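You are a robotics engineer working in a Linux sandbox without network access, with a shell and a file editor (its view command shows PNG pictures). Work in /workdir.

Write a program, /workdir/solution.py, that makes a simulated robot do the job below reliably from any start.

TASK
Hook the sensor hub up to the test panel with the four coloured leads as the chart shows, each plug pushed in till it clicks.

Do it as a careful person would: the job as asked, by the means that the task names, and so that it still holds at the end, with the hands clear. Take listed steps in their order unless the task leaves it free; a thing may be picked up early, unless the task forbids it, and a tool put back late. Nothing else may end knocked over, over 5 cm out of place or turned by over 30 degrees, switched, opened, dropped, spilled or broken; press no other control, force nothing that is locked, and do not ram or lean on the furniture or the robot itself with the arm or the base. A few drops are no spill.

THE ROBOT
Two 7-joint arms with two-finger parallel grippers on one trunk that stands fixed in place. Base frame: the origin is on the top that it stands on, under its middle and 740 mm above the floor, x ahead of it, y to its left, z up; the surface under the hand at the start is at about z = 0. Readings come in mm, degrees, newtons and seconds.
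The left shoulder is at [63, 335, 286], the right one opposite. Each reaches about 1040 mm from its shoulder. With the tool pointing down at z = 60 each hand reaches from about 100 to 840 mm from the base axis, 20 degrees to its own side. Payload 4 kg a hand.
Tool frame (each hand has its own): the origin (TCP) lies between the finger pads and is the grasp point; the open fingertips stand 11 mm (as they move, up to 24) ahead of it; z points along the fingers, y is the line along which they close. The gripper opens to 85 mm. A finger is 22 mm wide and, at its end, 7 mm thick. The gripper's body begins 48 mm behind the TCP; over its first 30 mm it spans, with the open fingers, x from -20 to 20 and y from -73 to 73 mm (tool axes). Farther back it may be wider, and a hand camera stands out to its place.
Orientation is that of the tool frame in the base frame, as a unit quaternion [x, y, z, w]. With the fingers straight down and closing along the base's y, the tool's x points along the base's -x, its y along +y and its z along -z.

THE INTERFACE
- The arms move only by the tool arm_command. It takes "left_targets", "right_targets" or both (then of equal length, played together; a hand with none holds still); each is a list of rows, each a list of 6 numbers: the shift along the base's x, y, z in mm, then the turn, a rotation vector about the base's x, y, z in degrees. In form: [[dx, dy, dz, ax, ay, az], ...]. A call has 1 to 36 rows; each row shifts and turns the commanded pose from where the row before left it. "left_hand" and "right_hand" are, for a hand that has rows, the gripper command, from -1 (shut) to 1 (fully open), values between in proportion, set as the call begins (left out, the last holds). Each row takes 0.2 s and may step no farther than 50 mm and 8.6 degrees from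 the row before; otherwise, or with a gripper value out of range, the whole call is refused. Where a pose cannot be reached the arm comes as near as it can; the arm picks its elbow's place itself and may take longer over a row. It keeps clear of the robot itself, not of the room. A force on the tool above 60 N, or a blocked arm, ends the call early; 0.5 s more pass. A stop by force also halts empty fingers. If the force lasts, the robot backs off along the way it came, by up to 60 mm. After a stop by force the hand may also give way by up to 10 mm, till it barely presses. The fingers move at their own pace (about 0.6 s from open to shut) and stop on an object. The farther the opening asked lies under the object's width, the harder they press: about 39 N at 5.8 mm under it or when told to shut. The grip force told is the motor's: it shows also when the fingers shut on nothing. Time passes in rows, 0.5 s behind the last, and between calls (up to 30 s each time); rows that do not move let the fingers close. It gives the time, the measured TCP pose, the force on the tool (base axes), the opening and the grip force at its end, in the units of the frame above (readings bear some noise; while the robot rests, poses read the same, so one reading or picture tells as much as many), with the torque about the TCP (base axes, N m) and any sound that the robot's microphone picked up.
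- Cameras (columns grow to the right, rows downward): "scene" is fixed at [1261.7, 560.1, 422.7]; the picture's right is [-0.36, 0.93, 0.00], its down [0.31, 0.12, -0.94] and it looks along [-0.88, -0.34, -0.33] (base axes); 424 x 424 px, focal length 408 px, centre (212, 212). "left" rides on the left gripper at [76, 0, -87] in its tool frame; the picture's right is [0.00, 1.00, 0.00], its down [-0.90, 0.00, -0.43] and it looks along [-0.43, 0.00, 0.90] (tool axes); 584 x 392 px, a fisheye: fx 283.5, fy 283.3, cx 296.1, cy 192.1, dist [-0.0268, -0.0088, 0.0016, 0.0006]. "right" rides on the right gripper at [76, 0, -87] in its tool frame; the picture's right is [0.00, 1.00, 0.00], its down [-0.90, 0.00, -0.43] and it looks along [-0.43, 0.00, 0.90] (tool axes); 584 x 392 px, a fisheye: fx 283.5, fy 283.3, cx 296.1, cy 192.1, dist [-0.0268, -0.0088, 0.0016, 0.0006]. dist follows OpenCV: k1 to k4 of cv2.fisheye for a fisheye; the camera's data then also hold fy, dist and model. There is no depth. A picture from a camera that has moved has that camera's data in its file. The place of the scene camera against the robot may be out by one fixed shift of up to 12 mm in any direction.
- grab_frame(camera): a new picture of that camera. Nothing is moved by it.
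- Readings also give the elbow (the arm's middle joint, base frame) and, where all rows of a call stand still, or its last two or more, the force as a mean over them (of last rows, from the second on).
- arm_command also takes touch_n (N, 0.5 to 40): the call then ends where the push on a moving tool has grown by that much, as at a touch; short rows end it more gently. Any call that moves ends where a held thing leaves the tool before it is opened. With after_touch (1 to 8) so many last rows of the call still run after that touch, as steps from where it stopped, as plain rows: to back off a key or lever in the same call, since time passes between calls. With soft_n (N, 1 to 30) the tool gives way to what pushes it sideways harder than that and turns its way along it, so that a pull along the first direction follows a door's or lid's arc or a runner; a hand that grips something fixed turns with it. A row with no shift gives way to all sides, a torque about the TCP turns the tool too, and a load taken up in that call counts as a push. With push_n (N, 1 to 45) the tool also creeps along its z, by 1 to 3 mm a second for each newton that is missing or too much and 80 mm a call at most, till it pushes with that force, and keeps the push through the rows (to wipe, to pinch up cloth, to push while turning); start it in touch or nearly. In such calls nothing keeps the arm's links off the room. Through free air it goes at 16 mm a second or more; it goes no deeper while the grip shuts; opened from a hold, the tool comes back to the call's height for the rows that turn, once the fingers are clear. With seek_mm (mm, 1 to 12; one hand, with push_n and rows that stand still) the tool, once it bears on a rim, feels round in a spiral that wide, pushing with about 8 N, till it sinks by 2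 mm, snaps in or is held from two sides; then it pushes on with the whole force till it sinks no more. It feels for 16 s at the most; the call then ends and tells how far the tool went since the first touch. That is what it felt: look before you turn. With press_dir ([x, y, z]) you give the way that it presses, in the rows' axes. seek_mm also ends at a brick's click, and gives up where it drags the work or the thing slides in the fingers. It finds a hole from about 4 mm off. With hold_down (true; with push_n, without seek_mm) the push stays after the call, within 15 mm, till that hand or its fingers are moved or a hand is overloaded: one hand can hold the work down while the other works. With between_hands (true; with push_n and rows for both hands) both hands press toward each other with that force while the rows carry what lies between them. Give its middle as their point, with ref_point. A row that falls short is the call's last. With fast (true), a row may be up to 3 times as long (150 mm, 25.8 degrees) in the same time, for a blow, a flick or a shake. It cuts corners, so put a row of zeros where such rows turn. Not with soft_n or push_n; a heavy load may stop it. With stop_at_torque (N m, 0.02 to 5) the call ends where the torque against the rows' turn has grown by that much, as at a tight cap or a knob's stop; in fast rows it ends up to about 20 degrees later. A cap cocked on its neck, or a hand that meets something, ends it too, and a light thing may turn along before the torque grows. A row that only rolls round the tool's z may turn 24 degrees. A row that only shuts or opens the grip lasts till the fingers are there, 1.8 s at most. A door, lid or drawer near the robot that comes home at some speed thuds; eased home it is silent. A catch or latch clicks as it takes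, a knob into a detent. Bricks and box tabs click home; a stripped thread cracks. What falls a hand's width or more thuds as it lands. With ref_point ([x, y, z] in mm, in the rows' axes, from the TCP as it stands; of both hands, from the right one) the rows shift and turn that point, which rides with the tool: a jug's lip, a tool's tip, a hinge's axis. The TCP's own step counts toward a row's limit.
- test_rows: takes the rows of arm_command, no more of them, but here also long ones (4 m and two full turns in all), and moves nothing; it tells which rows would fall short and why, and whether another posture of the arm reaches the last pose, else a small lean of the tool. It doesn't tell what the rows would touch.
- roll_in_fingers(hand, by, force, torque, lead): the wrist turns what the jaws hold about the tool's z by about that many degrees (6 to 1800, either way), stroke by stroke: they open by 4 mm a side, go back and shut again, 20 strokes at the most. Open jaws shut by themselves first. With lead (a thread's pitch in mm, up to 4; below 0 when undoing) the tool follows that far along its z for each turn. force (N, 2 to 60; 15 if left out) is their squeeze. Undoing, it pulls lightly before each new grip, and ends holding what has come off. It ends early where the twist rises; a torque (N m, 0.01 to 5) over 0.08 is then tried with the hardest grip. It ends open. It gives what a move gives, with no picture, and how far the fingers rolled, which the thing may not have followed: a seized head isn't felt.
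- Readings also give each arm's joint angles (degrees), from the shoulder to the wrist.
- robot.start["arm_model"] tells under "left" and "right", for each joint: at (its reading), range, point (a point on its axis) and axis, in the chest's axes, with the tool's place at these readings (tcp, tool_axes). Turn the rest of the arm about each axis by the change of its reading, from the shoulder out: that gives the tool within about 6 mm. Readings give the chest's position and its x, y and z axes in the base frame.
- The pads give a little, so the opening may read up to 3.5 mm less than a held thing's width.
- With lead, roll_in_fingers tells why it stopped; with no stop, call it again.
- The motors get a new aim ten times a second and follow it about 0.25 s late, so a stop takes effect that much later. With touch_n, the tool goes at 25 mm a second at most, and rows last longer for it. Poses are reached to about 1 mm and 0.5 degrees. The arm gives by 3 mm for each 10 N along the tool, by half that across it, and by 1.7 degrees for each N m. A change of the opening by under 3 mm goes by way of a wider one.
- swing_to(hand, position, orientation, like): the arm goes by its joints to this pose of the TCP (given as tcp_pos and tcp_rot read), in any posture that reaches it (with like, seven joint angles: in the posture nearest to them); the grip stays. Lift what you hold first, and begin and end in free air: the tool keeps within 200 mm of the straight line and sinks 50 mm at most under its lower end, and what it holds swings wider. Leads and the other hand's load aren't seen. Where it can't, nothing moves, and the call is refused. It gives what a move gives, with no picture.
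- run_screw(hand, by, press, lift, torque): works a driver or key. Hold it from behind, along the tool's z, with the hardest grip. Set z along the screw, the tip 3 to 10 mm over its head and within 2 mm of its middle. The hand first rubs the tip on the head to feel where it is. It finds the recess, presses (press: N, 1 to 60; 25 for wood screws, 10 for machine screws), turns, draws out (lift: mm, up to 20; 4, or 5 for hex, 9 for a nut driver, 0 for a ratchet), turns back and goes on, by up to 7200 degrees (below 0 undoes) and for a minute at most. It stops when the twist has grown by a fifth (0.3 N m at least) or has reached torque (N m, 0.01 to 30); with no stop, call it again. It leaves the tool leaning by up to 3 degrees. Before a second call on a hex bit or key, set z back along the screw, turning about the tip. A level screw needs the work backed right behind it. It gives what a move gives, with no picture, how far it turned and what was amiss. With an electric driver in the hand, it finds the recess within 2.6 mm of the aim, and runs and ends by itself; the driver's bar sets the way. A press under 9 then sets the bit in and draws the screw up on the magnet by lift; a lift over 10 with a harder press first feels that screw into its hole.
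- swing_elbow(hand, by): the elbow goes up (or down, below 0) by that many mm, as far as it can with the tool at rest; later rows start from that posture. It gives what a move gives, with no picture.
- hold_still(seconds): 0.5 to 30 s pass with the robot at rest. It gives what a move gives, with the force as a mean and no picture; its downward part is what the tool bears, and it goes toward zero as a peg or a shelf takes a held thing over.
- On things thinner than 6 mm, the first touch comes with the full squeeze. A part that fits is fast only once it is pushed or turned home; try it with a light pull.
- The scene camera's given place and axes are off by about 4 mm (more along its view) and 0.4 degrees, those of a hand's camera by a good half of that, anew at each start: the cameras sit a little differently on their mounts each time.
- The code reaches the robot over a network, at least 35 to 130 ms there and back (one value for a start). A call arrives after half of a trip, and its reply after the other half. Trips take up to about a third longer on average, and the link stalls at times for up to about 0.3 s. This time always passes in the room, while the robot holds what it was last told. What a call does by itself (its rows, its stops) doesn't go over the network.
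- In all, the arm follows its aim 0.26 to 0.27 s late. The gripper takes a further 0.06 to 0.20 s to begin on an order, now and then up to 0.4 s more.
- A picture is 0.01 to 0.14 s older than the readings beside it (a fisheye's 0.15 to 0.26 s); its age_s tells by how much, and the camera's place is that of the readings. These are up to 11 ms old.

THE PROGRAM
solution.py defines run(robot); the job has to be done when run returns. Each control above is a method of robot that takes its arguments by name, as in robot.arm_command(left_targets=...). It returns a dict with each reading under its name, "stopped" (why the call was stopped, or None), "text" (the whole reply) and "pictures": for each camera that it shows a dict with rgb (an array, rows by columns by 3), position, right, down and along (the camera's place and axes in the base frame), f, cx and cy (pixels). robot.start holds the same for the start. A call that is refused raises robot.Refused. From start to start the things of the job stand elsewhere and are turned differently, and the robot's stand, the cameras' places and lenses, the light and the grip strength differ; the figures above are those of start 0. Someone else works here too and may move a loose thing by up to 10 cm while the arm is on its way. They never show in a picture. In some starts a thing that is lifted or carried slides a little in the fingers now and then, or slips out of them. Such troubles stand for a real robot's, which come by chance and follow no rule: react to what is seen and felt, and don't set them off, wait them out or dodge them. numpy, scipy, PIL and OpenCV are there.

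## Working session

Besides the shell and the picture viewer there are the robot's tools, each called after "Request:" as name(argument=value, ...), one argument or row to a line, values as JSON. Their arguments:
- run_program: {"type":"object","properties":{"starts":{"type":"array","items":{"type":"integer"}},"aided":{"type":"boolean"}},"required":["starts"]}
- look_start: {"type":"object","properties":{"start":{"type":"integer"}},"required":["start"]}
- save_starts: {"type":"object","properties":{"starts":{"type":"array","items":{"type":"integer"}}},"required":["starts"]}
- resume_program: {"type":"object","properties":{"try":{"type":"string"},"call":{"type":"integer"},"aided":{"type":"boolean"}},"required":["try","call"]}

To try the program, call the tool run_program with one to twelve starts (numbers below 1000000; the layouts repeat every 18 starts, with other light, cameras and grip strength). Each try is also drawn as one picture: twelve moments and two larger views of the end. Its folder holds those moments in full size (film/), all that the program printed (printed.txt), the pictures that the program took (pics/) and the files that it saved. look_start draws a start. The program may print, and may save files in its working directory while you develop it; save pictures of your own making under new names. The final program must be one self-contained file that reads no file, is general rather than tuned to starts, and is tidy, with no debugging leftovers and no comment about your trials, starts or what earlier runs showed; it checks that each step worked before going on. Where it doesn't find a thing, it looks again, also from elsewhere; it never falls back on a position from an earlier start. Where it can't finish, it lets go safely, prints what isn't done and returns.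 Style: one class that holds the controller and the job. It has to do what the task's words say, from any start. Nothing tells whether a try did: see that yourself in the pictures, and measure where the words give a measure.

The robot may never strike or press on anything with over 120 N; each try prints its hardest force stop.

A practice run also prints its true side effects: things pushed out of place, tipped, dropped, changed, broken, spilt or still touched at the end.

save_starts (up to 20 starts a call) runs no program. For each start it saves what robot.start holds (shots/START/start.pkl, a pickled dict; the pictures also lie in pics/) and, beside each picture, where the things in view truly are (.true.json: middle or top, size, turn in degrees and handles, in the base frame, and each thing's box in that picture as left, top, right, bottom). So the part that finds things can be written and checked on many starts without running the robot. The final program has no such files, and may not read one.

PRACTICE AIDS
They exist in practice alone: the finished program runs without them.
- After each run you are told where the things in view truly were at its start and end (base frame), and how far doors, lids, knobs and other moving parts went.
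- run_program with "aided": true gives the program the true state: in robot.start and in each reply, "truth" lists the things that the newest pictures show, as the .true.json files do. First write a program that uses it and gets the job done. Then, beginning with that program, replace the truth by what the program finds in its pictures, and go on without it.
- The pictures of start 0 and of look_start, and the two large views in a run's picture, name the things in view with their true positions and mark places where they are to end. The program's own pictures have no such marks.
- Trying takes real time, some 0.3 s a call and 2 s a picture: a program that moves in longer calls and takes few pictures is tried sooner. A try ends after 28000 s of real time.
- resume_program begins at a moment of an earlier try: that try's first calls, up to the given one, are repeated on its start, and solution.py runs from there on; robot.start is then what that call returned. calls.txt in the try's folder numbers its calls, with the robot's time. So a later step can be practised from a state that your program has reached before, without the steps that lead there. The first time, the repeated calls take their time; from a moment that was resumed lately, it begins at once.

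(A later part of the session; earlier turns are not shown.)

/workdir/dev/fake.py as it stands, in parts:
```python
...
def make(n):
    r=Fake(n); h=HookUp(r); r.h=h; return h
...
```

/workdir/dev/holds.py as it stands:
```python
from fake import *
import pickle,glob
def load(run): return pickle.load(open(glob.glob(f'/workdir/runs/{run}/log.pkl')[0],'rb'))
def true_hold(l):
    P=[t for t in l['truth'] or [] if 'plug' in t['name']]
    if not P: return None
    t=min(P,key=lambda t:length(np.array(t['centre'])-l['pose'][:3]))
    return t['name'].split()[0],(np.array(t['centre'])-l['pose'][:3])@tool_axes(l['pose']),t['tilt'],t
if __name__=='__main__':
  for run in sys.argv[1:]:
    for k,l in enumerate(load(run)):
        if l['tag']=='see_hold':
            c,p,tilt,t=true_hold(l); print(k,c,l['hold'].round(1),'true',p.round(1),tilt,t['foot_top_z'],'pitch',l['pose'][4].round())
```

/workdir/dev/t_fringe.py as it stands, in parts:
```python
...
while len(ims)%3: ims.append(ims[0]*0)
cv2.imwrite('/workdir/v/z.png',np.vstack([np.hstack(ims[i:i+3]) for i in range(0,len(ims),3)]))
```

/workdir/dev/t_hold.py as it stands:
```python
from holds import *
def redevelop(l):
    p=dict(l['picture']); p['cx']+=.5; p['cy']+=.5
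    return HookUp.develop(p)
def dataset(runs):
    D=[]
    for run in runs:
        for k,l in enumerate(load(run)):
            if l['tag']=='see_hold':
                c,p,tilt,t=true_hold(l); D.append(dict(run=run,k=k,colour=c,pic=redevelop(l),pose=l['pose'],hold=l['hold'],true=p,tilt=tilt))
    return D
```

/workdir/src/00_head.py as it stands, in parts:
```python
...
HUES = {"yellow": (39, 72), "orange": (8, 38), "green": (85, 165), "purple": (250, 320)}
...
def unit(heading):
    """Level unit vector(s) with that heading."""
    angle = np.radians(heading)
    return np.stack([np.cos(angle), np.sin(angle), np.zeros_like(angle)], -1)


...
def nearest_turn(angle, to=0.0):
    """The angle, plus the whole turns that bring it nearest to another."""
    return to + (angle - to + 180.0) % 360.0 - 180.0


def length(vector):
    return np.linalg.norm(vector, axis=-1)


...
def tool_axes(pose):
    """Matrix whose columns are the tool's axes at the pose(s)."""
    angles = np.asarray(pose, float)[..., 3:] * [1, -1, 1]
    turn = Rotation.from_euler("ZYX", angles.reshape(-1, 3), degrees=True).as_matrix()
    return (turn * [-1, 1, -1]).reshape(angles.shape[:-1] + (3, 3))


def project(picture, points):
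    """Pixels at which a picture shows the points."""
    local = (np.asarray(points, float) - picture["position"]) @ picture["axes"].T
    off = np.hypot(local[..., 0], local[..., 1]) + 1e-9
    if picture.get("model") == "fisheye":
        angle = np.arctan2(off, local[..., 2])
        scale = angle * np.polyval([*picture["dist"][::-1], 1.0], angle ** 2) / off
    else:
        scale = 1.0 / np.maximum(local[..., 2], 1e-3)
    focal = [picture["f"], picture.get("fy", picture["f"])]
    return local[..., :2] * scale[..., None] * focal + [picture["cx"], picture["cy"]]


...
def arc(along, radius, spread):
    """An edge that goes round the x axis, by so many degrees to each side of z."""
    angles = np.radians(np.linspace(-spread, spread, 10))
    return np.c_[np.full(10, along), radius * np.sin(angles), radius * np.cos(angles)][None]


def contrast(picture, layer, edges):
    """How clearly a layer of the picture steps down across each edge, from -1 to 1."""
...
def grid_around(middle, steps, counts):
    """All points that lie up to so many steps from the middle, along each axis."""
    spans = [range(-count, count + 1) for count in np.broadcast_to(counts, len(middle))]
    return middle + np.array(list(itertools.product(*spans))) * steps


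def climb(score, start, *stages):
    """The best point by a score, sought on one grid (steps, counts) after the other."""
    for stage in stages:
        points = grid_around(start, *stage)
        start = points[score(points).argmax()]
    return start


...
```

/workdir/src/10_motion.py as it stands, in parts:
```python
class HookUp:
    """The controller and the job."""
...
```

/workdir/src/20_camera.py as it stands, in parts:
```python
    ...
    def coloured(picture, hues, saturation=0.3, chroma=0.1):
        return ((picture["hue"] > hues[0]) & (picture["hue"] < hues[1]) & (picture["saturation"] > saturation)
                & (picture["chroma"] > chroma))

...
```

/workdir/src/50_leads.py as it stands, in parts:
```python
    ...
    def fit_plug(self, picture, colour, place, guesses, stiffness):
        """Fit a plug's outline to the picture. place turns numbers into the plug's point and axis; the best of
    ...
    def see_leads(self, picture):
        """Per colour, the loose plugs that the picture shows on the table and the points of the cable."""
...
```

```bash
cd /workdir/dev && sed -i 's/if m: cur.append(.<.+m\[1\]+.>.)/if m and "it sank" not in l: cur.append("<"+l.split("stopped")[1][22:70]+">" if "stopped" in l else "")/' dg.py && python3 dg.py 011_start0,011_start4,011_start11,011_start12,011_start13,011_start14,011_start16,011_start17 | grep -v "noroute NOHOVER"; grep -n "cantf\|can_follow" ../runs/011_start1/log.txt | head -5 | cut -c1-250; sed -n '44,52p' ../runs/011_start1/calls.txt | cut -c1-300
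```

```text
== 011_start0 11
0 40#26 p5 pc0(-5,51) >(-85,245) l2.7 h6 c0.9 d0 d1 pulled
1 88#48 p8 gc1(-227,294) >(-250,239) l0.8 h9 c0.3 d0 d1 pulled
3 172#97 p15 gc1(-161,226) >(-203,268) l0.7 h16 c0.3 d0 d1 pulled
== 011_start4 33
0 68#33 p5 pc1(-27,80) >(52,274) r5.3/15/0 h6 NOHOVER
1 106#47 p8 oP0(-243,21) >(-243,121) r4.6/-15/12 h9 c3.3 d-0 d-0 pulled
2 174#75 p11 pc1(-257,82) >(-47,82) l7.4 h12 c0.3 d-1 d-2 pulled
3 245#104 p14 pP0(-163,101) l0.4 h15 c1.0 d-0 s16:.67[-9,18,-3] MISS s17:.69[-7,17,6] MISS s18:.69[-7,17,3] MISS d0
11 690#317 p42 pP1(179,51) >(217,144) r4.0/15/-12 h43 c3.4 d-1 d-1 pulled
14 793#364 p49 gc0(121,211) >(271,211) r1.6 h50 c0.0 d-1 d0 pulled
16 876#401 p54 gc0(96,197) >(246,197) r1.8 h55 c0.3 d0 d-0 pulled
17 930#426 p57 pc1(175,139) >(281,245) r1.6 h58 c0.3 d0 d3 pulled
20 1051#487 p66 yP0(-321,199) >(-278,157) l6.0 h67 c5.3 d0 d-1 pulled
23 1241#576 p77 gc0(267,80) >(305,173) r0.9 h78 c0.3 d-1 d2 pulled
25 1350#627 p84 gc0(271,170) >(313,127) r1.0 h85 c0.3 d0 d-1 pulled
26 1404#653 p87 gP0(193,170) r3.9/15/-12 h88 c3.4 d18 NOPINCH
27 1452#678 p90 gP0(190,171) r7.2/-15/12 h91 c6.7 d18 NOPINCH
28 1498#702 p93 gc0(335,184) >(335,123) r1.1 h94 c0.3 d1 d-1 pulled
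29 1548#727 p96 gc0(355,85) >(397,128) r0.7 h97 c0.0 d4 d2 pulled
30 1594#749 p99 gc0(362,109) >(306,86) r0.7 h100 c0.3 d-1 d-2 pulled
31 1647#775 p102 gP0(223,189) >(266,146) r0.7 h103 c0.0 d0 d1 pulled
== 011_start11 17
1 87#46 p7 yc0(97,217) >(152,194) r4.0 h8 c0.5 d0 d-2 pulled
2 134#69 p10 oc0(245,77) >(384,135) r1.9 h11 c0.0 d0 d-1 pulled
4 224#106 p15 yc0(4,198) >(42,105) r4.4/15/0 h16 c1.0 d0 d5 pulled
7 368#188 p26 gP1(186,278) r0.3 h27 NOHOVER
10 487#245 p35 gP1(184,279) r0.3 h36 NOHOVER
== 011_start12 29
1 102#48 p7 pc0(129,100) >(268,158) r2.3 h8 NOHOVER
2 132#61 p10 pc0(171,114) >(310,171) r2.6 h11 c0.0 d0 d1 pulled
3 197#85 p13 pc0(153,135) >(363,135) r2.8 h14 c0.0 d0 d1 pulled
8 433#212 p30 gc0(-17,180) >(-56,88) r3.6/15/0 h31 c1.1 d0 d-0 pulled
11 608#297 p41 pc0(146,166) >(216,237) r1.3 h42 c0.0 d0 CARRY! d-2 NOPULL
12 660#324 p44 pc0(182,191) >(253,262) r1.2 h45 c0.0 d-1 CARRY! d0 NOPULL
15 775#376 p51 pc0(209,227) >(280,298) r1.5 h52 c0.0 d0 CARRY! d-1 NOPULL
16 830#401 p54 gc0(58,198) >(252,117) r2.6/15/0 h55 c1.0 d0 d-0 pulled
17 883#423 p57 pc0(162,147) >(162,247) r3.8 h58 c2.8 d5 d2 pulled
18 936#446 p60 gc0(248,203) >(291,161) r0.8 h61 c0.0 d0 d1 pulled
19 993#472 p63 gP0(102,239) >(194,201) r0.9 h64 c0.0 d1 d1 pulled
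20 1049#497 p66 gc0(243,198) >(285,156) r1.0 h67 c0.3 d0 d-0 pulled
22 1168#552 p73 pP1(393,204) r0.3 h74 NOHOVER
23 1189#564 p76 gc0(277,161) >(319,118) r1.0 h77 c0.3 d-1 d-0 pulled
27 1352#641 p88 gP0(409,5) >(370,97) r3.3 h89 c2.8 d0 d1 pulled
== 011_start13 10
2 173#95 p13 yP0(-165,287) l0.3 h14 NOHOVER
3 193#107 p16 oP1(240,37) r4.2/-15/12 h17 c3.6 d-0 s18:.78[-13,17,-31] MISS s19:.84[-12,16,-30] MISS s20:.75[-9,15,-16] IN
5 371#188 p26 gP0(-262,203) l0.7 h27 NOHOVER
== 011_start14 10
9 535#263 p37 yP0(-321,219) l1.9/0/12 h38 c1.5 d-1 s39:.83[-9,17,1] IN noroute
== 011_start16 29
0 66#33 p5 oc0(209,96) >(289,290) r6.5 h6 c0.0 d0 d2 pulled
3 195#93 p14 gc0(10,230) >(-46,91) r4.2/15/0 h15 c1.3 d-1 d14 pulled
4 255#118 p17 oc0(133,222) >(327,142) r3.2 h18 NOHOVER
6 334#161 p24 oc0(64,160) >(274,160) r3.1 h25 NOHOVER
8 416#202 p31 oc0(126,223) >(336,223) r4.7 h32 c0.0 d0 d3 pulled
10 496#235 p36 gP1(252,232) r0.3 h37 NOHOVER
13 585#275 p43 gc0(49,119) >(198,267) r2.5 h44 c0.0 d0 d1 pulled
14 651#301 p46 pP0(-209,154) >(-269,153) l5.6 h47 c5.3 d0 d-0 pulled
16 733#340 p51 gc0(104,245) >(298,164) r1.8 h52 c0.1 d0 d-1 pulled
17 785#363 p54 gc0(140,176) >(232,138) r1.2 h55 c0.3 d0 d-1 pulled
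22 1033#475 p69 gc0(234,124) >(294,124) r1.0 h70 c0.3 d-1 d-1 pulled
26 1233#564 p82 gP0(217,109) r2.1/15/0 h83 NOHOVER
27 1251#576 p85 gc0(347,136) >(389,94) r0.7 h86 c0.0 d-1 d1 pulled
== 011_start17 10
0 41#26 p5 oc0(-19,54) >(128,203) l2.8 h6 c0.1 d0 d0 pulled
3 177#100 p16 gc1(103,298) >(11,260) l1.1 h17 c0.3 d0 d-1 pulled
5 265#149 p23 gP0(-237,264) l0.0 h24 h25 c0.0 d-0 s26:.78[-10,15,-1] IN
2:  13.5 #7 can_follow left ([302.2, 161.1, 122.3, 135.0, 35.0, 0.0]) -> False  
7:  31.5 #24 can_follow left ([264.4, 21.9, 273.0, 120.0, 0.0, 0.0]) -> False  
8:  31.5 #25 can_follow left ([283.6, -27.0, 273.0, 105.0, 0.0, 0.0]) -> False  
9:  31.5 #26 can_follow left ([349.7, -16.0, 273.0, 0.0, 0.0, 0.0]) -> False  
21:  82.5 #50 can_follow left ([264.4, 21.9, 273.0, 120.0, 0.0, 0.0]) -> False  
44 75.3 s arm_command
45 76.9 s arm_command
46 77.1 s test_rows
47 81.5 s arm_command
48 82.5 s hold_still
49 82.5 s grab_frame
50 83.0 s test_rows
51 83.0 s test_rows
52 83.1 s test_rows
```

```bash
cd /workdir/dev && cat > t_det.py <<'E'
from t_hold import *
import multiprocessing as mp
def one(run):
    n=int(run.split('start')[1]); h=make(n%18); R=[]; seen=[]
    for k,l in enumerate(load(run)):
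        if l['tag'] not in('hover','look_at_leads') or not l['truth']: continue
        p=redevelop(l); h.boxes,h.sockets=l['boxes'],l['sockets']
        T=[(t['name'].split()[0],np.array(t['centre'])) for t in l['truth'] if 'plug' in t['name'] and t['centre'][2]<40]
        key=(l['tag'],l['pose'].round(-1).tolist(),[c.round(-1).tolist() for _,c in T])
        if key in seen: continue
        seen.append(key)
        fits=[]; fp=HookUp.fit_plug.__get__(h)
        def fit(*a):
            r=fp(*a); fits.append((a[1],r)); return r
        h.fit_plug=fit
        L=h.see_leads(p)
        for c,x in T:
            px=project(p,x); d=x-p['position']
            if l['tag']=='hover' and length((x-l['pose'][:3])[:2])>40: continue
            if length(d)>-1.6*d[2] or not(30<px[0]<554 and 15<px[1]<235): continue
            m=max([r[1] for cc,r in fits if cc==c and length(r[0][:2]-x[:2])<20],default=0)
            f=min(L[c]['plugs'],key=lambda q:length(q['point']-x),default=None)
            ok=f is not None and length((f['point']-x)[:2])<15
            R.append((run,k,l['tag'][0],c,x,m,ok,px))
        for c in L:
            for q in L[c]['plugs']:
                if not any(cc==c and length((q['point']-x)[:2])<15 for cc,x in T): R.append((run,k,'F',c,q['point'],q['match'],False,project(p,q['point'])))
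    return R
if __name__=='__main__':
    runs=[f.split('/')[-1] for a in sys.argv[1:] for f in sorted(glob.glob(f'/workdir/runs/{a}'))]
    R=sum(mp.Pool(2).map(one,runs,1),[]); pickle.dump(R,open('/tmp/det.pkl','wb'))
    for tag in 'hlF':
        for c in HUES:
            r=[x for x in R if x[2]==tag and x[3]==c]
            if r: print(tag,c,len(r),'found',sum(x[6] for x in r),np.percentile([x[5] for x in r],[5,25,50,90]).round(2))
E
cat > t_detv.py <<'E'
from t_hold import *
R=pickle.load(open('/tmp/det.pkl','rb')); ims=[]; seen=set(); cache={}
for run,k,tag,c,x,m,ok,px in R:
    key=(run,c,tuple((x/20).round()))
    if ok or tag not in sys.argv[1] or key in seen: continue
    seen.add(key)
    if run not in cache: cache={run:load(run)}
    p=cache[run][k]['picture']; s=int(75*283/length(x-p['position']))
    im=cv2.resize(cv2.getRectSubPix(np.ascontiguousarray(p['rgb'][...,::-1]),(2*s,2*s),tuple(px)),(140,140),interpolation=cv2.INTER_CUBIC)
    cv2.putText(im,f"{run.split('start')[1]}.{k}{tag} {c[0]} {m:.2f} z{x[2]:.0f}",(1,12),0,0.42,(255,255,255),1); ims.append(im)
print(len(ims)); ims=ims[:60]
while len(ims)%10: ims.append(ims[0]*0)
cv2.imwrite('/workdir/v/z.png',np.vstack([np.hstack(ims[i:i+10]) for i in range(0,len(ims),10)]))
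E
time OMP_NUM_THREADS=1 python3 t_det.py '011_*'; python3 t_detv.py hlF
```

```text
h yellow 32 found 30 [0.5  0.93 0.93 0.94]
h orange 26 found 25 [0.92 0.93 0.93 0.95]
h green 32 found 27 [0.   0.92 0.93 0.94]
h purple 28 found 27 [0.92 0.92 0.93 0.94]
l yellow 221 found 215 [0.84 0.9  0.91 0.93]
l orange 224 found 219 [0.86 0.89 0.91 0.93]
l green 271 found 260 [0.8  0.89 0.91 0.92]
l purple 226 found 221 [0.87 0.89 0.91 0.92]
F yellow 4 found 0 [0.78 0.79 0.79 0.8 ]
29
real	1m3.292s
user	1m58.428s
sys	0m0.754s
```

View /workdir/v/z.png

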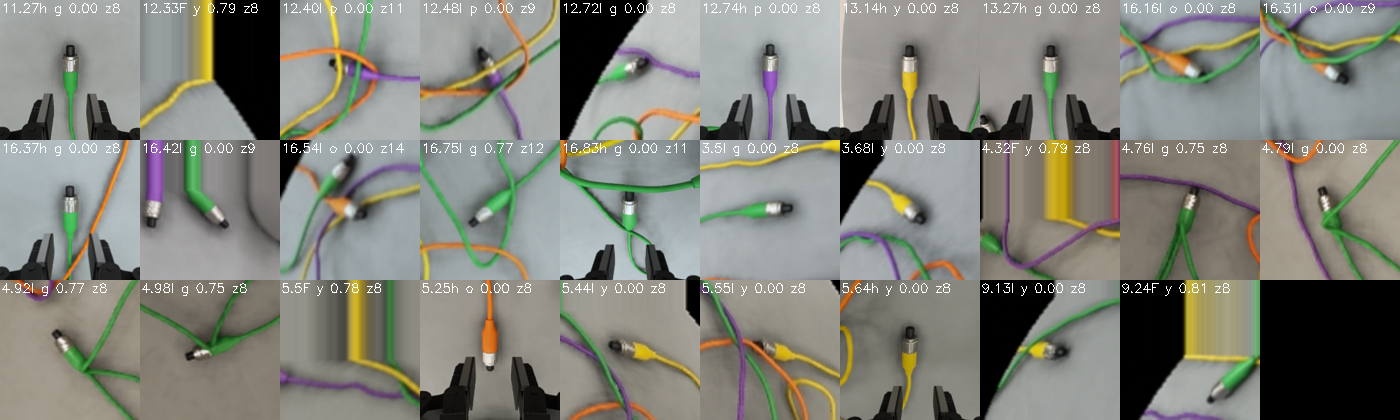

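```bash
cd /workdir/dev && cat > /tmp/a.py <<'E'
import sys; sys.path.insert(0,'/workdir/dev')
from t_hold import *
for n,k in ((11,27),(12,74),(5,25),(3,5),(5,44)):
    l=load(f'011_start{n}')[k]; h=make(n); p=redevelop(l); h.boxes,h.sockets=l['boxes'],l['sockets']
    fp=HookUp.fit_plug.__get__(h)
    def fit(*a):
        r=fp(*a)
        if r[1]<0.8: print(n,k,a[1],a[3][0].round(),r[0].round(),round(r[1],2))
        return r
    h.fit_plug=fit; h.see_leads(p)
    print([(t['name'][0],t['centre']) for t in l['truth'] if 'plug' in t['name']][:8])
E
python3 /tmp/a.py; grep -B3 -A1 "push_in -> False" ../runs/011_start4/log.txt ../runs/011_start13/log.txt | grep "CMD\|push_in" | cut -d' ' -f2- | cut -c1-270
```

```text
11 27 green [ 340. -553.    0.] [ 322. -541.  121.] 0.61
[('g', [32.0, -111.0, 8.0]), ('g', [338.0, -565.0, 8.0]), ('y', [213.0, -300.0, 8.0]), ('y', [498.0, -688.0, 8.0]), ('p', [158.0, -11.0, 8.0]), ('p', [464.0, -317.0, 52.0]), ('o', [287.0, -140.0, 52.0]), ('o', [555.0, -570.0, 8.0])]
12 74 purple [ 540. -648.    0.] [ 518. -639.  138.] 0.61
[('g', [450.0, -521.0, 8.0]), ('g', [528.0, -382.0, 51.0]), ('y', [255.0, -108.0, 52.0]), ('y', [496.0, -349.0, 52.0]), ('p', [352.0, -206.0, 53.0]), ('p', [538.0, -659.0, 8.0]), ('o', [287.0, -141.0, 52.0]), ('o', [431.0, -286.0, 52.0])]
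5 25 orange [161. 118.   0.] [162. 129.  40.] 0.6
[('g', [464.0, 317.0, 52.0]), ('g', [-4.0, 186.0, 8.0]), ('y', [634.0, 635.0, 8.0]), ('y', [203.0, 299.0, 8.0]), ('p', [431.0, 284.0, 52.0]), ('p', [319.0, 173.0, 52.0]), ('o', [570.0, 469.0, 8.0]), ('o', [140.0, 110.0, 8.0])]
3 5 green [ 221. -228.    0.] [ 220. -238.  316.] 0.6
[('g', [199.0, -214.0, 8.0]), ('y', [92.0, -188.0, 8.0]), ('p', [264.0, -119.0, 8.0]), ('p', [632.0, -525.0, 8.0]), ('o', [189.0, -80.0, 8.0]), ('o', [563.0, -496.0, 8.0])]
5 44 yellow [384. 461.   0.] [384. 471.  37.] 0.61
[('g', [464.0, 317.0, 52.0]), ('g', [42.0, 222.0, 8.0]), ('y', [644.0, 655.0, 8.0]), ('y', [358.0, 450.0, 8.0]), ('p', [431.0, 284.0, 52.0]), ('p', [319.0, 173.0, 52.0]), ('o', [496.0, 349.0, 52.0]), ('o', [352.0, 205.0, 52.0])]
297.9 #124   CMD left [348.9, -207.7, 75.9, 44.2, -11.4, -0.1] stopped in row 3 (left hand): it sank and bears again, or is held from two sides; the comm {the left tool went since the first touch:(2.30,2.70,3.10)} (-0.40,-0.70,0.40) 16.60
297.9 #124 push_in -> False [11.4, 11.3, 5.2, -1.3, -8.5, -0.1] 
322.8 #133   CMD left [345.5, -208.2, 70.3, 41.5, 0.2, -1.8] stopped in row 3 (left hand): it sank and bears again, or is held from two sides; the comm {the left tool went since the first touch:(0.80,3.70,2.10)} (0.30,-1.30,0.20) 16.60
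322.8 #133 push_in -> False [8.0, 10.8, 2.2, -4.0, -5.8, -1.8] 
340.6 #142   CMD left [346.6, -208.1, 71.8, 42.7, -3.0, -1.9] stopped in row 3 (left hand): it sank and bears again, or is held from two sides; the comm {the left tool went since the first touch:(1.70,4.10,2.20)} (0.20,-1.00,0.20) 16.60
340.6 #142 push_in -> False [8.8, 10.6, 3.4, -2.8, -6.3, -1.9] 
258.8 #127   CMD right [345.2, 216.4, 77.2, 315.5, -31.8, 1.2] None {the right tool went since the first touch:(3.10,2.80,3.00)} (-8.20,3.60,-0.70) 16.50
258.8 #127 push_in -> False [3.7, 2.8, 3.8, 0.7, -0.8, 1.2] 
280.8 #136   CMD right [346.4, 209.0, 81.6, 316.5, -30.7, 1.3] stopped in row 3 (right hand): it sank and bears again, or is held from two sides; the com {the right tool went since the first touch:(5.20,-3.90,8.60)} (-1.10,0.60,0.60) 16.50
280.8 #136 push_in -> False [5.0, -4.7, 9.4, 1.8, -1.2, 1.3] 
```

```bash
cd /workdir/dev && python3 holds.py 011_start4 | head -4; python3 holds.py 011_start13 | sed -n 3,5p; python3 - <<'E'
from holds import *
ims=[]
for n,ks in((4,(15,16,17,18)),(13,(17,18,19,20))):
    L=load(f'011_start{n}')
    ims.append(np.hstack([cv2.resize(L[k]['picture']['rgb'][70:350,206:386,::-1],None,fx=1.5,fy=1.5,interpolation=cv2.INTER_CUBIC) for k in ks]))
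cv2.imwrite('../v/z.png',np.hstack(ims)[:, :] if 0 else np.vstack(ims))
E
grep -h "push_in -> True" ../runs/011_*/log.txt | awk '{print $6,$7,$8,$9,$10}' | tr -d '[],' | awk '{printf "%.0f/%.0f/%.0f ", sqrt($1*$1+$2*$2), $3, $5}'; grep -h "first touch" ../runs/011_start4/log.txt | head -3 | cut -c1-400
```

```text
16 purple [-4.6 16.6 -0.1] true [-2.8 -0.1 11.2] 71 [62.0, 97.0] pitch 0.0
17 purple [-9.3 18.2 -2.9] true [-2.   0.4 11.1] 72 [64.0, 99.0] pitch 0.0
18 purple [-6.6 16.9  6. ] true [-2.1 -0.4 11.4] 73 [64.0, 98.0] pitch 0.0
22 yellow [  10.1   16.6 -179.8] true [10.  -0.3 15.6] 90 [67.0, 84.0] pitch -0.0
18 orange [-15.3  19.2 -15. ] true [-13.2   0.4  15.2] 119 [54.0, 94.0] pitch -14.0
19 orange [-13.1  17.1 -31. ] true [-13.4   0.2  16.8] 110 [58.0, 91.0] pitch -14.0
20 orange [-12.1  16.3 -29.5] true [-13.9   0.4  19.1] 93 [59.0, 78.0] pitch -15.0
11/4/-4 12/2/-3 13/1/-3 12/3/-2 13/3/-5 11/3/-2 12/2/-3 12/2/-2 12/2/-3 12/2/-3 13/2/-4 10/3/-4 12/3/-3 12/2/-3 12/0/-2 11/2/-3 14/1/3 13/0/-2 12/2/-4 13/0/3 12/2/-3 13/-0/2 11/3/-3 13/-1/2 13/-0/2 12/2/-3 13/1/2 11/2/-3 15/-0/4 12/2/-3 13/1/-2 13/2/-3 14/1/2 14/0/-3 10/6/-6 12/0/2 11/-1/2 10/3/-3 13/1/2 11/3/-4 11/1/-2 13/-0/3 12/0/-3 13/0/2 13/0/2 12/1/-3 13/-0/3 11/2/-3 12/1/2 12/4/-3 12/-0/3 12/2/-3 12/2/-2 11/0/2 13/-0/3 15/1/-3 12/3/-3 10/4/-3 13/2/-4 11/2/-2 13/2/-4 11/2/-3 12/2/-4 11/3/-3 13/1/-3 13/1/-4 12/2/-2 13/-0/2 12/-1/3 12/1/2 12/0/3 13/2/-4 12/1/2 12/1/-2 13/2/-5 14/1/2 12/2/-3 12/1/-2 13/3/3 13/-0/-2 12/1/-3 12/1/2 12/0/2 12/1/3 9/4/-3 12/-0/2 13/1/-4 14/1/-3 13/-0/2 14/2/-7 12/-1/2 12/-0/3 13/2/-3 13/1/2  297.9 #124   CMD left [348.9, -207.7, 75.9, 44.2, -11.4, -0.1] stopped in row 3 (left hand): it sank and bears again, or is held from two sides; the comm {the left tool went since the first touch:(2.30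,2.70,3.10)} (-0.40,-0.70,0.40) 16.60
 322.8 #133   CMD left [345.5, -208.2, 70.3, 41.5, 0.2, -1.8] stopped in row 3 (left hand): it sank and bears again, or is held from two sides; the comm {the left tool went since the first touch:(0.80,3.70,2.10)} (0.30,-1.30,0.20) 16.60
 340.6 #142   CMD left [346.6, -208.1, 71.8, 42.7, -3.0, -1.9] stopped in row 3 (left hand): it sank and bears again, or is held from two sides; the comm {the left tool went since the first touch:(1.70,4.10,2.20)} (0.20,-1.00,0.20) 16.60
```

View /workdir/v/z.png

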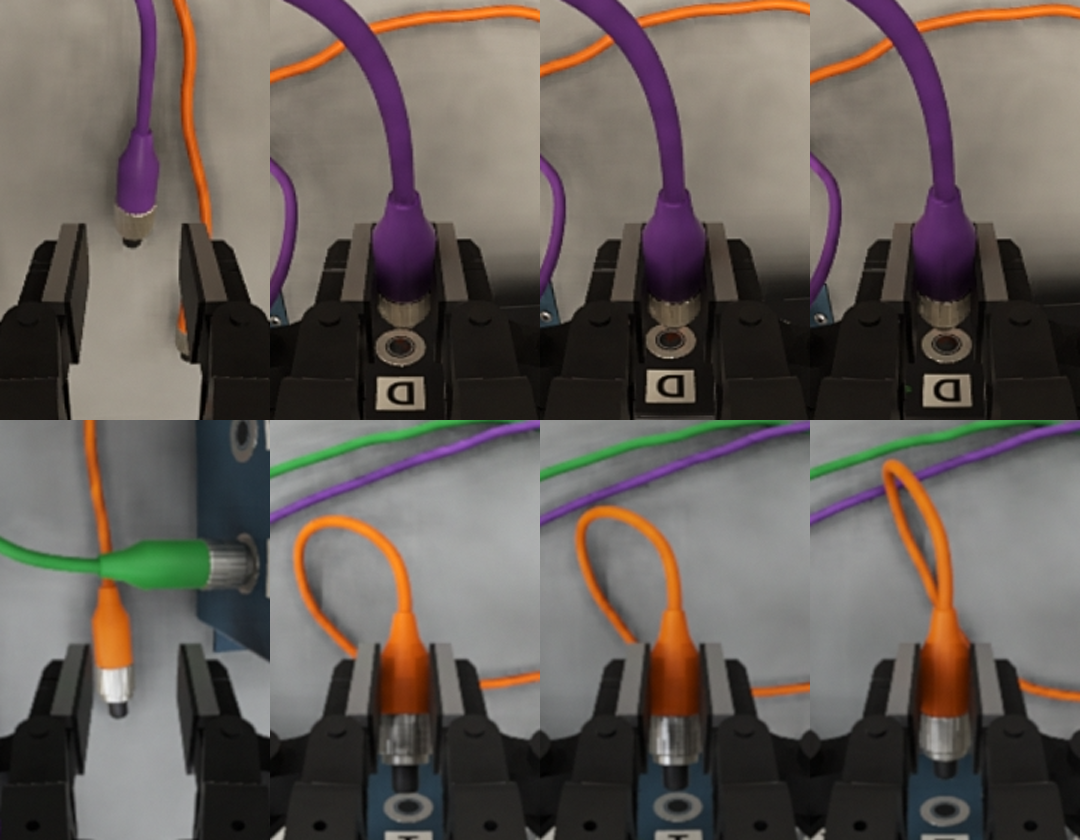

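```bash
cd /workdir/dev && cat > t_hold2.py <<'E'
from t_hold import *
import os
def data(pats):
    D=[]
    for f in sorted(sum((glob.glob(f'/workdir/runs/{a}') for a in pats),[])):
        run=f.split('/')[-1]
        for d in dataset([run]):
            rev=abs(d['hold'][2])>90; up=d['tilt']-90; pitch=d['pose'][4]
            if length(d['true'])>40: continue
            T=np.r_[d['true'][0],d['true'][2],nearest_turn(180+pitch+up,d['hold'][2]) if rev else pitch-up,d['true'][1]]
            p=d['pic']; A=tool_axes(d['pose'])
            q={k:p[k] for k in('f','fy','cx','cy','dist','model')}; q['position']=(p['position']-d['pose'][:3])@A; q['axes']=p['axes']@A
            tint=np.log(1+4*p['chroma']*HookUp.coloured(p,HUES[d['colour']],0.12,0.015)/(p['grey']+0.1))
            nominal=np.r_[(10 if rev else -10),16.5,nearest_turn((180 if rev else 0)+pitch,d['hold'][2]),0]
            D.append(dict(run=run,k=d['k'],colour=d['colour'],pic=q,L=[tint,np.log(p['grey']+0.03)],T=T,h0=np.r_[d['hold'],0],rev=rev,nom=nominal))
    return D
if __name__=='__main__':
    D=data(sys.argv[1:]); pickle.dump(D,open('/tmp/hold.pkl','wb')); print(len(D),sum(d['rev'] for d in D),[(d['run'][-2:],d['k'],round((d['T']-d['nom'])[2])) for d in D if abs(d['T']-d['nom'])[2]>5])
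E
python3 t_hold2.py '010_*' '011_*'; cat > /tmp/ef2.py <<'E'
import sys; sys.path.insert(0,'/workdir/dev')
from t_hold import *
D=pickle.load(open('/tmp/hold.pkl','rb'))
F10=np.linspace(0,1,12)[1:-1]
def contour(cam,a,b):
    s,r=np.linspace(a,b,12)[1:-1].T; slope=(b[1]-a[1])/(b[0]-a[0])
    c=np.clip((r-slope*(s-cam[:,:1]))/cam[:,2:],-.95,.95)
    e=np.stack([s+0*c,r*np.sqrt(1-c*c),r*c],-1)
    return np.stack([e*[1,-1,1],e[:,::-1]],1)
names='relief taper body bound collar far nose tip reliefend'.split()
def parts(d,m,H):
    axis=unit(180-H[:,2])[:,[0,2,1]]; aside=np.broadcast_to([0,-1. if d['rev'] else 1.,0],axis.shape)
    Fr=np.stack([axis,aside,np.cross(axis,aside)],1); P=H[:,[0,3,1]]
    cam=np.einsum('nij,nj->ni',Fr,d['pic']['position']-P)
    s0,r0,s1,r1,s2,r2,b,rc,ca,rf,nr,nt=m
    E=[(0,contour(cam,(s0,r0),(s1,r1))),(0,contour(cam,(s1,r1),(s2,r2))),(0,contour(cam,(s2,r2),(-2,r2))),(0,arc(b,8,55)),
       (1,contour(cam,(1,rc),(11,rc))),(1,arc(ca,rf,35)),(1,contour(cam,(24,nr),(18,nr))),(1,arc(nt,-3.8,60) if d['rev'] else arc(nt,3.8,60)[:,::-1]),(0,arc(s0,r0,60))]
    return np.stack([contrast(d['pic'],d['L'][l],P[:,None,None]+e@Fr[:,None]).mean(-1) for l,e in E],-1)
m=np.array([-32.5,3.4,-26.5,4.7,-19.5,8,0,8.4,14.5,7.4,4.2,25])
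W={False:np.array([2,2,1,2,0,1,0,0,0.]),True:np.array([2,2,1,2,0,0,2,1,0.])}
def score(d,m,H): return parts(d,m,H)@W[d['rev']]/W[d['rev']].sum()
if __name__=='__main__':
  S=D[::3]+[d for d in D if abs(d['T']-d['nom'])[2]>5]
  for it in range(3):
    for d in S: d['H']=climb(lambda H:score(d,m,H)-0.04*(((H-d['T'])/[1,1,1,3])**2).sum(-1),d['T'],((.5,.5,.5,.3),2),((.15,.15,.15,.1),2))
    for r in(0,1): print(r,np.mean([(d['H']-d['T']) for d in S if d['rev']==r],0).round(2),dict(zip(names,np.mean([parts(d,m,d['H'][None])[0] for d in S if d['rev']==r],0).round(2).tolist())))
    for rep in range(2):
      for i in range(len(m)):
        c=[m+np.eye(len(m))[i]*x for x in ((-.8,-.3,0,.3,.8) if i in(0,2,4,6,8,11) else(-.15,0,.15))]
        m=max(c,key=lambda x:np.mean([score(d,x,d['H'][None])[0] for d in S]))
    print(m.round(2).tolist())
E
time python3 /tmp/ef2.py
```

```text
127 46 [('t0', 34, -10), ('t0', 38, 6), ('t0', 39, 45), ('14', 61, -16), ('14', 69, 8), ('t0', 32, -7), ('t1', 19, -6), ('13', 18, -29), ('13', 19, -20), ('t4', 16, 19), ('t4', 17, 18), ('t4', 18, 17), ('t4', 36, 8), ('t4', 107, -7)]
0 [ 0.35 -0.02 -0.17 -0.24] {'relief': 0.6800000071525574, 'taper': 0.6800000071525574, 'body': 0.5899999737739563, 'bound': 0.75, 'collar': 0.33000001311302185, 'far': 0.11999999731779099, 'nose': -0.07000000029802322, 'tip': 0.18000000715255737, 'reliefend': 0.019999999552965164}
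1 [ 0.46 -0.03 -0.09 -0.06] {'relief': 0.7300000190734863, 'taper': 0.75, 'body': 0.4699999988079071, 'bound': 0.75, 'collar': -0.20000000298023224, 'far': -0.029999999329447746, 'nose': 0.8899999856948853, 'tip': 0.7300000190734863, 'reliefend': -0.25}
[-34.1, 3.55, -26.0, 5.0, -19.8, 8.15, 0.0, 8.1, 16.1, 7.4, 4.2, 25.6]
0 [ 0.27  0.15 -0.05 -0.25] {'relief': 0.75, 'taper': 0.7099999785423279, 'body': 0.6200000047683716, 'bound': 0.75, 'collar': 0.4000000059604645, 'far': 0.699999988079071, 'nose': -0.07000000029802322, 'tip': 0.15000000596046448, 'reliefend': 0.05000000074505806}
1 [ 0.24  0.16  0.09 -0.06] {'relief': 0.75, 'taper': 0.75, 'body': 0.5, 'bound': 0.75, 'collar': -0.17000000178813934, 'far': 0.7300000190734863, 'nose': 0.8799999952316284, 'tip': 0.8999999761581421, 'reliefend': -0.36000001430511475}
[-34.1, 3.55, -26.0, 5.0, -19.8, 8.15, 0.0, 7.8, 16.1, 7.55, 4.2, 25.6]
0 [ 0.26  0.19 -0.04 -0.24] {'relief': 0.75, 'taper': 0.7099999785423279, 'body': 0.6200000047683716, 'bound': 0.75, 'collar': 0.3700000047683716, 'far': 0.699999988079071, 'nose': -0.07000000029802322, 'tip': 0.17000000178813934, 'reliefend': 0.05000000074505806}
1 [ 0.24  0.16  0.09 -0.06] {'relief': 0.75, 'taper': 0.75, 'body': 0.5, 'bound': 0.75, 'collar': -0.10999999940395355, 'far': 0.6800000071525574, 'nose': 0.8799999952316284, 'tip': 0.8999999761581421, 'reliefend': -0.36000001430511475}
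[-34.1, 3.55, -26.0, 5.0, -19.8, 8.15, 0.0, 7.5, 16.1, 7.55, 4.2, 25.6]
real	0m19.373s
user	0m19.091s
sys	0m0.476s
```

```bash
cd /workdir/dev && cat > /tmp/ef3.py <<'E'
import sys; sys.path.insert(0,'/tmp')
from ef2 import *
import ef2,multiprocessing as mp,time
m=np.array([-34,3.55,-26,5,-19.8,8.1,0,8.1,16.1,7.5,4.2,25.6])
def fit(a):
    d,w,pr=a
    h0=d['h0'] if abs(d['h0']-d['nom'])[2]<3 else d['nom']
    sc=lambda H:parts(d,m,H)@w/w.sum()-pr*length((H-h0)/(6,6,10,3))
    G=grid_around(h0-(0,4,0,0),(1.5,1.5,5,0),(10,9,9,0))
    st=[(np.array((0.5,0.5,1.5,0.4))*s,2) for s in(1,.5)]
    Fs=np.array([climb(sc,g,*st) for g in G[np.argsort(-sc(G))[:6]]]); v=sc(Fs)
    return np.r_[Fs[v.argmax()]-d['T'],v.max()]
if __name__=='__main__':
  P=mp.Pool(2)
  for w,pr in (([2,2,2,2,0,1,0,0,0],.01),([2,2,2,2,0,1,1,.5,0],.01),([2,2,2,2,0,1,1,.5,0],.025),([2,2,1,2,0,2,1,.5,0],.01)):
    t=time.time(); E=np.array(P.map(fit,[(d,np.array(w,float),pr) for d in D])); rev=np.array([d['rev'] for d in D])
    print(w,pr,[ (np.median(E[rev==r],0).round(2).tolist(),np.percentile(abs(E[rev==r]),95,0).round(1).tolist()) for r in(0,1)],round(time.time()-t))
    print('  ',[(d['run'][-2:],d['k'],d['colour'][0],int(d['rev']),e[[0,1,2,4]].round(1).tolist()) for d,e in zip(D,E) if abs(e[2])>5 or abs(e[1])>2.5 or abs(e[0])>3])
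E
OMP_NUM_THREADS=1 python3 /tmp/ef3.py
```

```text
[2, 2, 2, 2, 0, 1, 0, 0, 0] 0.01 [([0.94, -0.66, 0.24, -0.29, 0.74], [3.1, 3.1, 3.1, 0.9, 0.8]), ([0.94, -0.66, 0.22, 0.02, 0.71], [3.2, 3.4, 3.8, 0.8, 0.8])] 18
   [('t0', 15, 'y', 0, [3.1, -3.0, 2.0, 0.8]), ('t0', 34, 'o', 1, [3.2, -2.1, 2.9, 0.7]), ('t0', 39, 'o', 0, [-11.9, 11.3, -20.2, 0.4]), ('14', 11, 'p', 0, [-1.5, 2.7, -3.0, 0.6]), ('14', 42, 'p', 1, [-5.5, 9.8, -5.3, 0.4]), ('14', 43, 'p', 1, [1.9, -1.7, 5.3, 0.6]), ('t0', 20, 'o', 0, [2.2, -2.8, 1.4, 0.7]), ('t0', 28, 'o', 0, [2.7, -2.8, 1.6, 0.8]), ('t0', 36, 'y', 0, [3.7, -3.3, 0.9, 0.8]), ('t1', 46, 'o', 0, [2.9, -2.8, 2.2, 0.8]), ('t1', 56, 'y', 0, [2.8, -3.0, 2.6, 0.8]), ('11', 20, 'p', 1, [4.0, -3.8, 3.8, 0.7]), ('11', 54, 'y', 0, [2.7, -2.8, 1.4, 0.8]), ('12', 35, 'y', 0, [3.1, -1.8, 1.6, 0.8]), ('13', 18, 'o', 0, [0.6, 1.0, 10.4, 0.7]), ('13', 19, 'o', 0, [1.9, -1.3, 6.2, 0.8]), ('13', 20, 'o', 0, [4.4, -3.8, 3.0, 0.7]), ('16', 12, 'p', 1, [3.0, -3.3, 1.7, 0.7]), ('16', 22, 'y', 0, [3.0, -2.6, 1.4, 0.8]), ('16', 67, 'o', 0, [3.1, -3.2, 0.7, 0.8]), ('16', 80, 'o', 1, [3.2, -3.4, 0.2, 0.8]), ('t4', 18, 'p', 0, [-1.2, 2.6, -2.0, 0.7]), ('t4', 71, 'y', 0, [3.0, -2.5, 3.2, 0.8]), ('t5', 22, 'p', 1, [2.5, -3.3, 2.7, 0.7]), ('t5', 33, 'o', 0, [2.9, -3.1, 3.1, 0.7])]
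[2, 2, 2, 2, 0, 1, 1, 0.5, 0] 0.01 [([1.06, -0.47, 1.17, -0.28, 0.65], [3.6, 3.3, 5.5, 1.0, 0.7]), ([0.39, -0.05, -0.3, -0.0, 0.74], [1.3, 1.1, 3.0, 0.8, 0.8])] 18
   [('t0', 15, 'y', 0, [3.4, -3.3, 3.0, 0.7]), ('t0', 30, 'o', 0, [2.4, -2.5, 3.4, 0.7]), ('t0', 39, 'o', 0, [-11.9, 11.0, -20.7, 0.3]), ('t0', 43, 'o', 0, [-0.1, 0.2, -6.3, 0.6]), ('14', 42, 'p', 1, [-6.0, 10.6, -6.1, 0.3]), ('t0', 20, 'o', 0, [2.2, -2.8, 1.9, 0.7]), ('t0', 28, 'o', 0, [2.7, -2.5, 2.4, 0.7]), ('t0', 36, 'y', 0, [3.7, -3.0, 2.4, 0.7]), ('t1', 46, 'o', 0, [2.9, -2.6, 4.0, 0.7]), ('t1', 56, 'y', 0, [3.1, -3.3, 3.3, 0.7]), ('11', 54, 'y', 0, [3.2, -3.3, 2.4, 0.7]), ('12', 35, 'y', 0, [3.6, -2.3, 3.1, 0.7]), ('13', 11, 'g', 0, [-2.5, 3.1, -5.5, 0.6]), ('13', 18, 'o', 0, [1.6, -0.5, 6.2, 0.7]), ('13', 20, 'o', 0, [4.1, -3.6, 2.5, 0.7]), ('13', 35, 'y', 0, [3.5, -2.9, 2.5, 0.7]), ('16', 22, 'y', 0, [3.0, -2.6, 1.2, 0.7]), ('16', 67, 'o', 0, [3.8, -3.9, 2.7, 0.6]), ('17', 14, 'y', 0, [2.9, -2.5, 1.2, 0.7]), ('17', 26, 'g', 0, [0.1, 0.4, -5.6, 0.6]), ('17', 34, 'y', 0, [3.0, -2.8, 3.5, 0.7]), ('17', 42, 'o', 0, [2.9, -3.0, 2.3, 0.7]), ('t3', 17, 'g', 0, [-2.5, 1.4, -5.3, 0.6]), ('t4', 18, 'p', 0, [-1.2, 2.6, -2.0, 0.6]), ('t5', 33, 'o', 0, [2.9, -3.1, 2.8, 0.6])]
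[2, 2, 2, 2, 0, 1, 1, 0.5, 0] 0.025 [([0.88, -0.31, 0.92, -0.28, 0.64], [3.2, 3.0, 4.8, 1.0, 0.7]), ([0.39, 0.02, -0.21, -0.02, 0.73], [1.3, 1.1, 2.9, 0.8, 0.8])] 18
   [('t0', 15, 'y', 0, [3.1, -3.0, 3.0, 0.7]), ('t0', 39, 'o', 0, [-11.9, 11.0, -20.7, 0.3]), ('t0', 43, 'o', 0, [-0.1, 0.2, -6.3, 0.6]), ('14', 42, 'p', 1, [-11.3, 15.8, -4.8, 0.3]), ('t0', 36, 'y', 0, [3.7, -3.0, 2.4, 0.7]), ('t1', 56, 'y', 0, [2.8, -3.0, 3.3, 0.6]), ('11', 54, 'y', 0, [3.2, -3.3, 2.4, 0.7]), ('12', 35, 'y', 0, [3.4, -2.1, 2.8, 0.6]), ('13', 18, 'o', 0, [1.6, -0.5, 6.4, 0.7]), ('13', 20, 'o', 0, [4.1, -3.6, 2.5, 0.7]), ('16', 67, 'o', 0, [3.1, -2.9, 2.0, 0.6]), ('17', 26, 'g', 0, [0.6, -0.1, -5.1, 0.6]), ('17', 42, 'o', 0, [2.7, -2.7, 2.1, 0.6]), ('t4', 18, 'p', 0, [-1.2, 2.6, -2.0, 0.5])]
[2, 2, 1, 2, 0, 2, 1, 0.5, 0] 0.01 [([1.06, -0.48, 0.91, -0.28, 0.66], [3.1, 3.3, 3.8, 1.0, 0.7]), ([0.36, 0.25, -0.43, -0.02, 0.77], [1.3, 1.3, 3.0, 0.8, 0.8])] 17
   [('t0', 15, 'y', 0, [3.1, -3.0, 2.7, 0.7]), ('t0', 39, 'o', 0, [-1.4, -6.7, -20.2, 0.4]), ('14', 11, 'p', 0, [-1.5, 2.7, -1.7, 0.5]), ('14', 42, 'p', 1, [-6.8, 12.1, -8.8, 0.3]), ('t0', 28, 'o', 0, [2.7, -2.8, 2.4, 0.7]), ('t0', 36, 'y', 0, [4.0, -3.3, 2.4, 0.7]), ('t1', 56, 'y', 0, [2.8, -3.0, 3.3, 0.7]), ('11', 54, 'y', 0, [2.9, -3.0, 2.2, 0.7]), ('12', 35, 'y', 0, [3.6, -2.3, 3.1, 0.7]), ('13', 11, 'g', 0, [-1.7, 2.6, -1.7, 0.6]), ('13', 20, 'o', 0, [4.1, -3.6, 2.5, 0.7]), ('16', 67, 'o', 0, [3.3, -3.4, 1.5, 0.7]), ('17', 14, 'y', 0, [2.9, -2.5, 1.5, 0.7]), ('17', 42, 'o', 0, [2.7, -2.7, 2.1, 0.7]), ('t3', 21, 'o', 0, [2.6, -2.9, 3.3, 0.7]), ('t4', 17, 'p', 0, [-0.9, 2.6, -0.9, 0.5]), ('t4', 18, 'p', 0, [-1.9, 3.6, -2.8, 0.6]), ('t5', 33, 'o', 0, [2.9, -3.1, 2.8, 0.7])]
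```

```bash
cd /workdir/dev && sed -i "s/L=\[tint,np.log(p\['grey'\]+0.03)\]/L=[tint,np.log(p['grey']+0.03)],own=(p['chroma']*HookUp.coloured(p,HUES[d['colour']],0.12,0.015)).astype(np.float32),grey=p['grey']/" t_hold2.py && python3 t_hold2.py '010_*' '011_*' >/dev/null && cat > /tmp/ef4.py <<'E'
import sys; sys.path.insert(0,'/tmp')
from ef2 import *
import ef2,multiprocessing as mp,time
def fit(a):
    i,w,pr,lay,m=a; d=dict(D[i]); o=d['own']
    d['L']=[lay[0]*o/(ndimage.maximum_filter(o,lay[1])+lay[2]),d['L'][1]]
    h0=d['h0'] if abs(d['h0']-d['nom'])[2]<3 else d['nom']
    sc=lambda H:parts(d,m,H)@w/w.sum()-pr*length((H-h0)/(6,6,10,3))
    G=grid_around(h0-(0,4,0,0),(1.5,1.5,5,0),(10,9,9,0))
    st=[(np.array((0.5,0.5,1.5,0.4))*s,2) for s in(1,.5)]
    Fs=np.array([climb(sc,g,*st) for g in G[np.argsort(-sc(G))[:6]]]); v=sc(Fs)
    return np.r_[Fs[v.argmax()]-d['T'],v.max()]
if __name__=='__main__':
  P=mp.Pool(2); col=np.array([d['colour'] for d in D])
  for w,pr,lay,m in eval(sys.argv[1]):
    E=np.array(P.map(fit,[(i,np.array(w,float),pr,lay,np.array(m)) for i in range(len(D))])); rev=np.array([d['rev'] for d in D])
    print(lay,pr,[np.percentile(abs(E[rev==r]),95,0).round(1).tolist()[:3] for r in(0,1)],{c[0]:np.median(E[col==c],0)[[0,1,2,4]].round(2).tolist() for c in HUES})
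    print('  ',[(d['run'][-2:],d['k'],d['colour'][0],int(d['rev']),e[[0,1,2,4]].round(2).tolist()) for d,e in zip(D,E) if abs(e[2])>5 or abs(e[1])>2.7 or abs(e[0])>3][:7])
E
OMP_NUM_THREADS=1 python3 /tmp/ef4.py "[([2,2,2,2,0,1,1,0,0],.015,lay,[-33.5,3.45,-26,4.85,-19.7,8.0,0,8.1,16.1,7.5,4.2,25.6]) for lay in ((1.5,7,.02),(2.5,7,.02),(2,9,.04))]"
```

```text
(1.5, 7, 0.02) 0.015 [[1.5, 2.6, 3.6], [1.6, 1.7, 3.3]] {'y': [0.39, 0.12, -0.9, 0.6], 'o': [-0.06, 0.48, -1.23, 0.57], 'g': [0.08, 0.18, -0.89, 0.59], 'p': [0.05, 0.51, -1.22, 0.6]}
   [('t0', 39, 'o', 0, [-4.41, -3.2, -21.7, 0.3]), ('14', 42, 'p', 1, [-11.05, 15.33, -4.59, 0.37]), ('13', 18, 'o', 0, [-0.17, 1.51, 5.45, 0.58]), ('13', 20, 'o', 0, [3.38, -2.84, -0.5, 0.53]), ('t4', 18, 'p', 0, [-1.4, 3.1, -2.75, 0.56])]
(2.5, 7, 0.02) 0.015 [[1.7, 2.6, 4.2], [1.6, 2.0, 3.2]] {'y': [0.28, 0.24, -0.9, 0.75], 'o': [-0.21, 0.69, -1.31, 0.73], 'g': [-0.06, 0.41, -1.14, 0.74], 'p': [-0.13, 0.62, -1.75, 0.75]}
   [('t0', 39, 'o', 0, [-4.41, -3.2, -21.7, 0.41]), ('14', 42, 'p', 1, [-10.3, 15.33, -8.34, 0.48]), ('13', 18, 'o', 0, [-0.42, 2.01, 6.95, 0.75]), ('13', 20, 'o', 0, [3.13, -2.59, -2.0, 0.69]), ('t4', 18, 'p', 0, [-1.4, 3.1, -2.75, 0.71])]
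(2, 9, 0.04) 0.015 [[1.7, 2.6, 3.6], [1.6, 2.0, 3.3]] {'y': [0.32, 0.17, -0.87, 0.67], 'o': [-0.05, 0.48, -1.23, 0.65], 'g': [-0.01, 0.35, -0.89, 0.65], 'p': [-0.07, 0.53, -1.26, 0.65]}
   [('t0', 39, 'o', 0, [-4.41, -3.2, -21.7, 0.35]), ('14', 42, 'p', 1, [-11.05, 15.33, -4.59, 0.4]), ('13', 18, 'o', 0, [-0.17, 1.51, 5.45, 0.67]), ('13', 20, 'o', 0, [3.13, -2.59, -0.5, 0.61]), ('t4', 18, 'p', 0, [-1.4, 3.1, -2.75, 0.6])]
```

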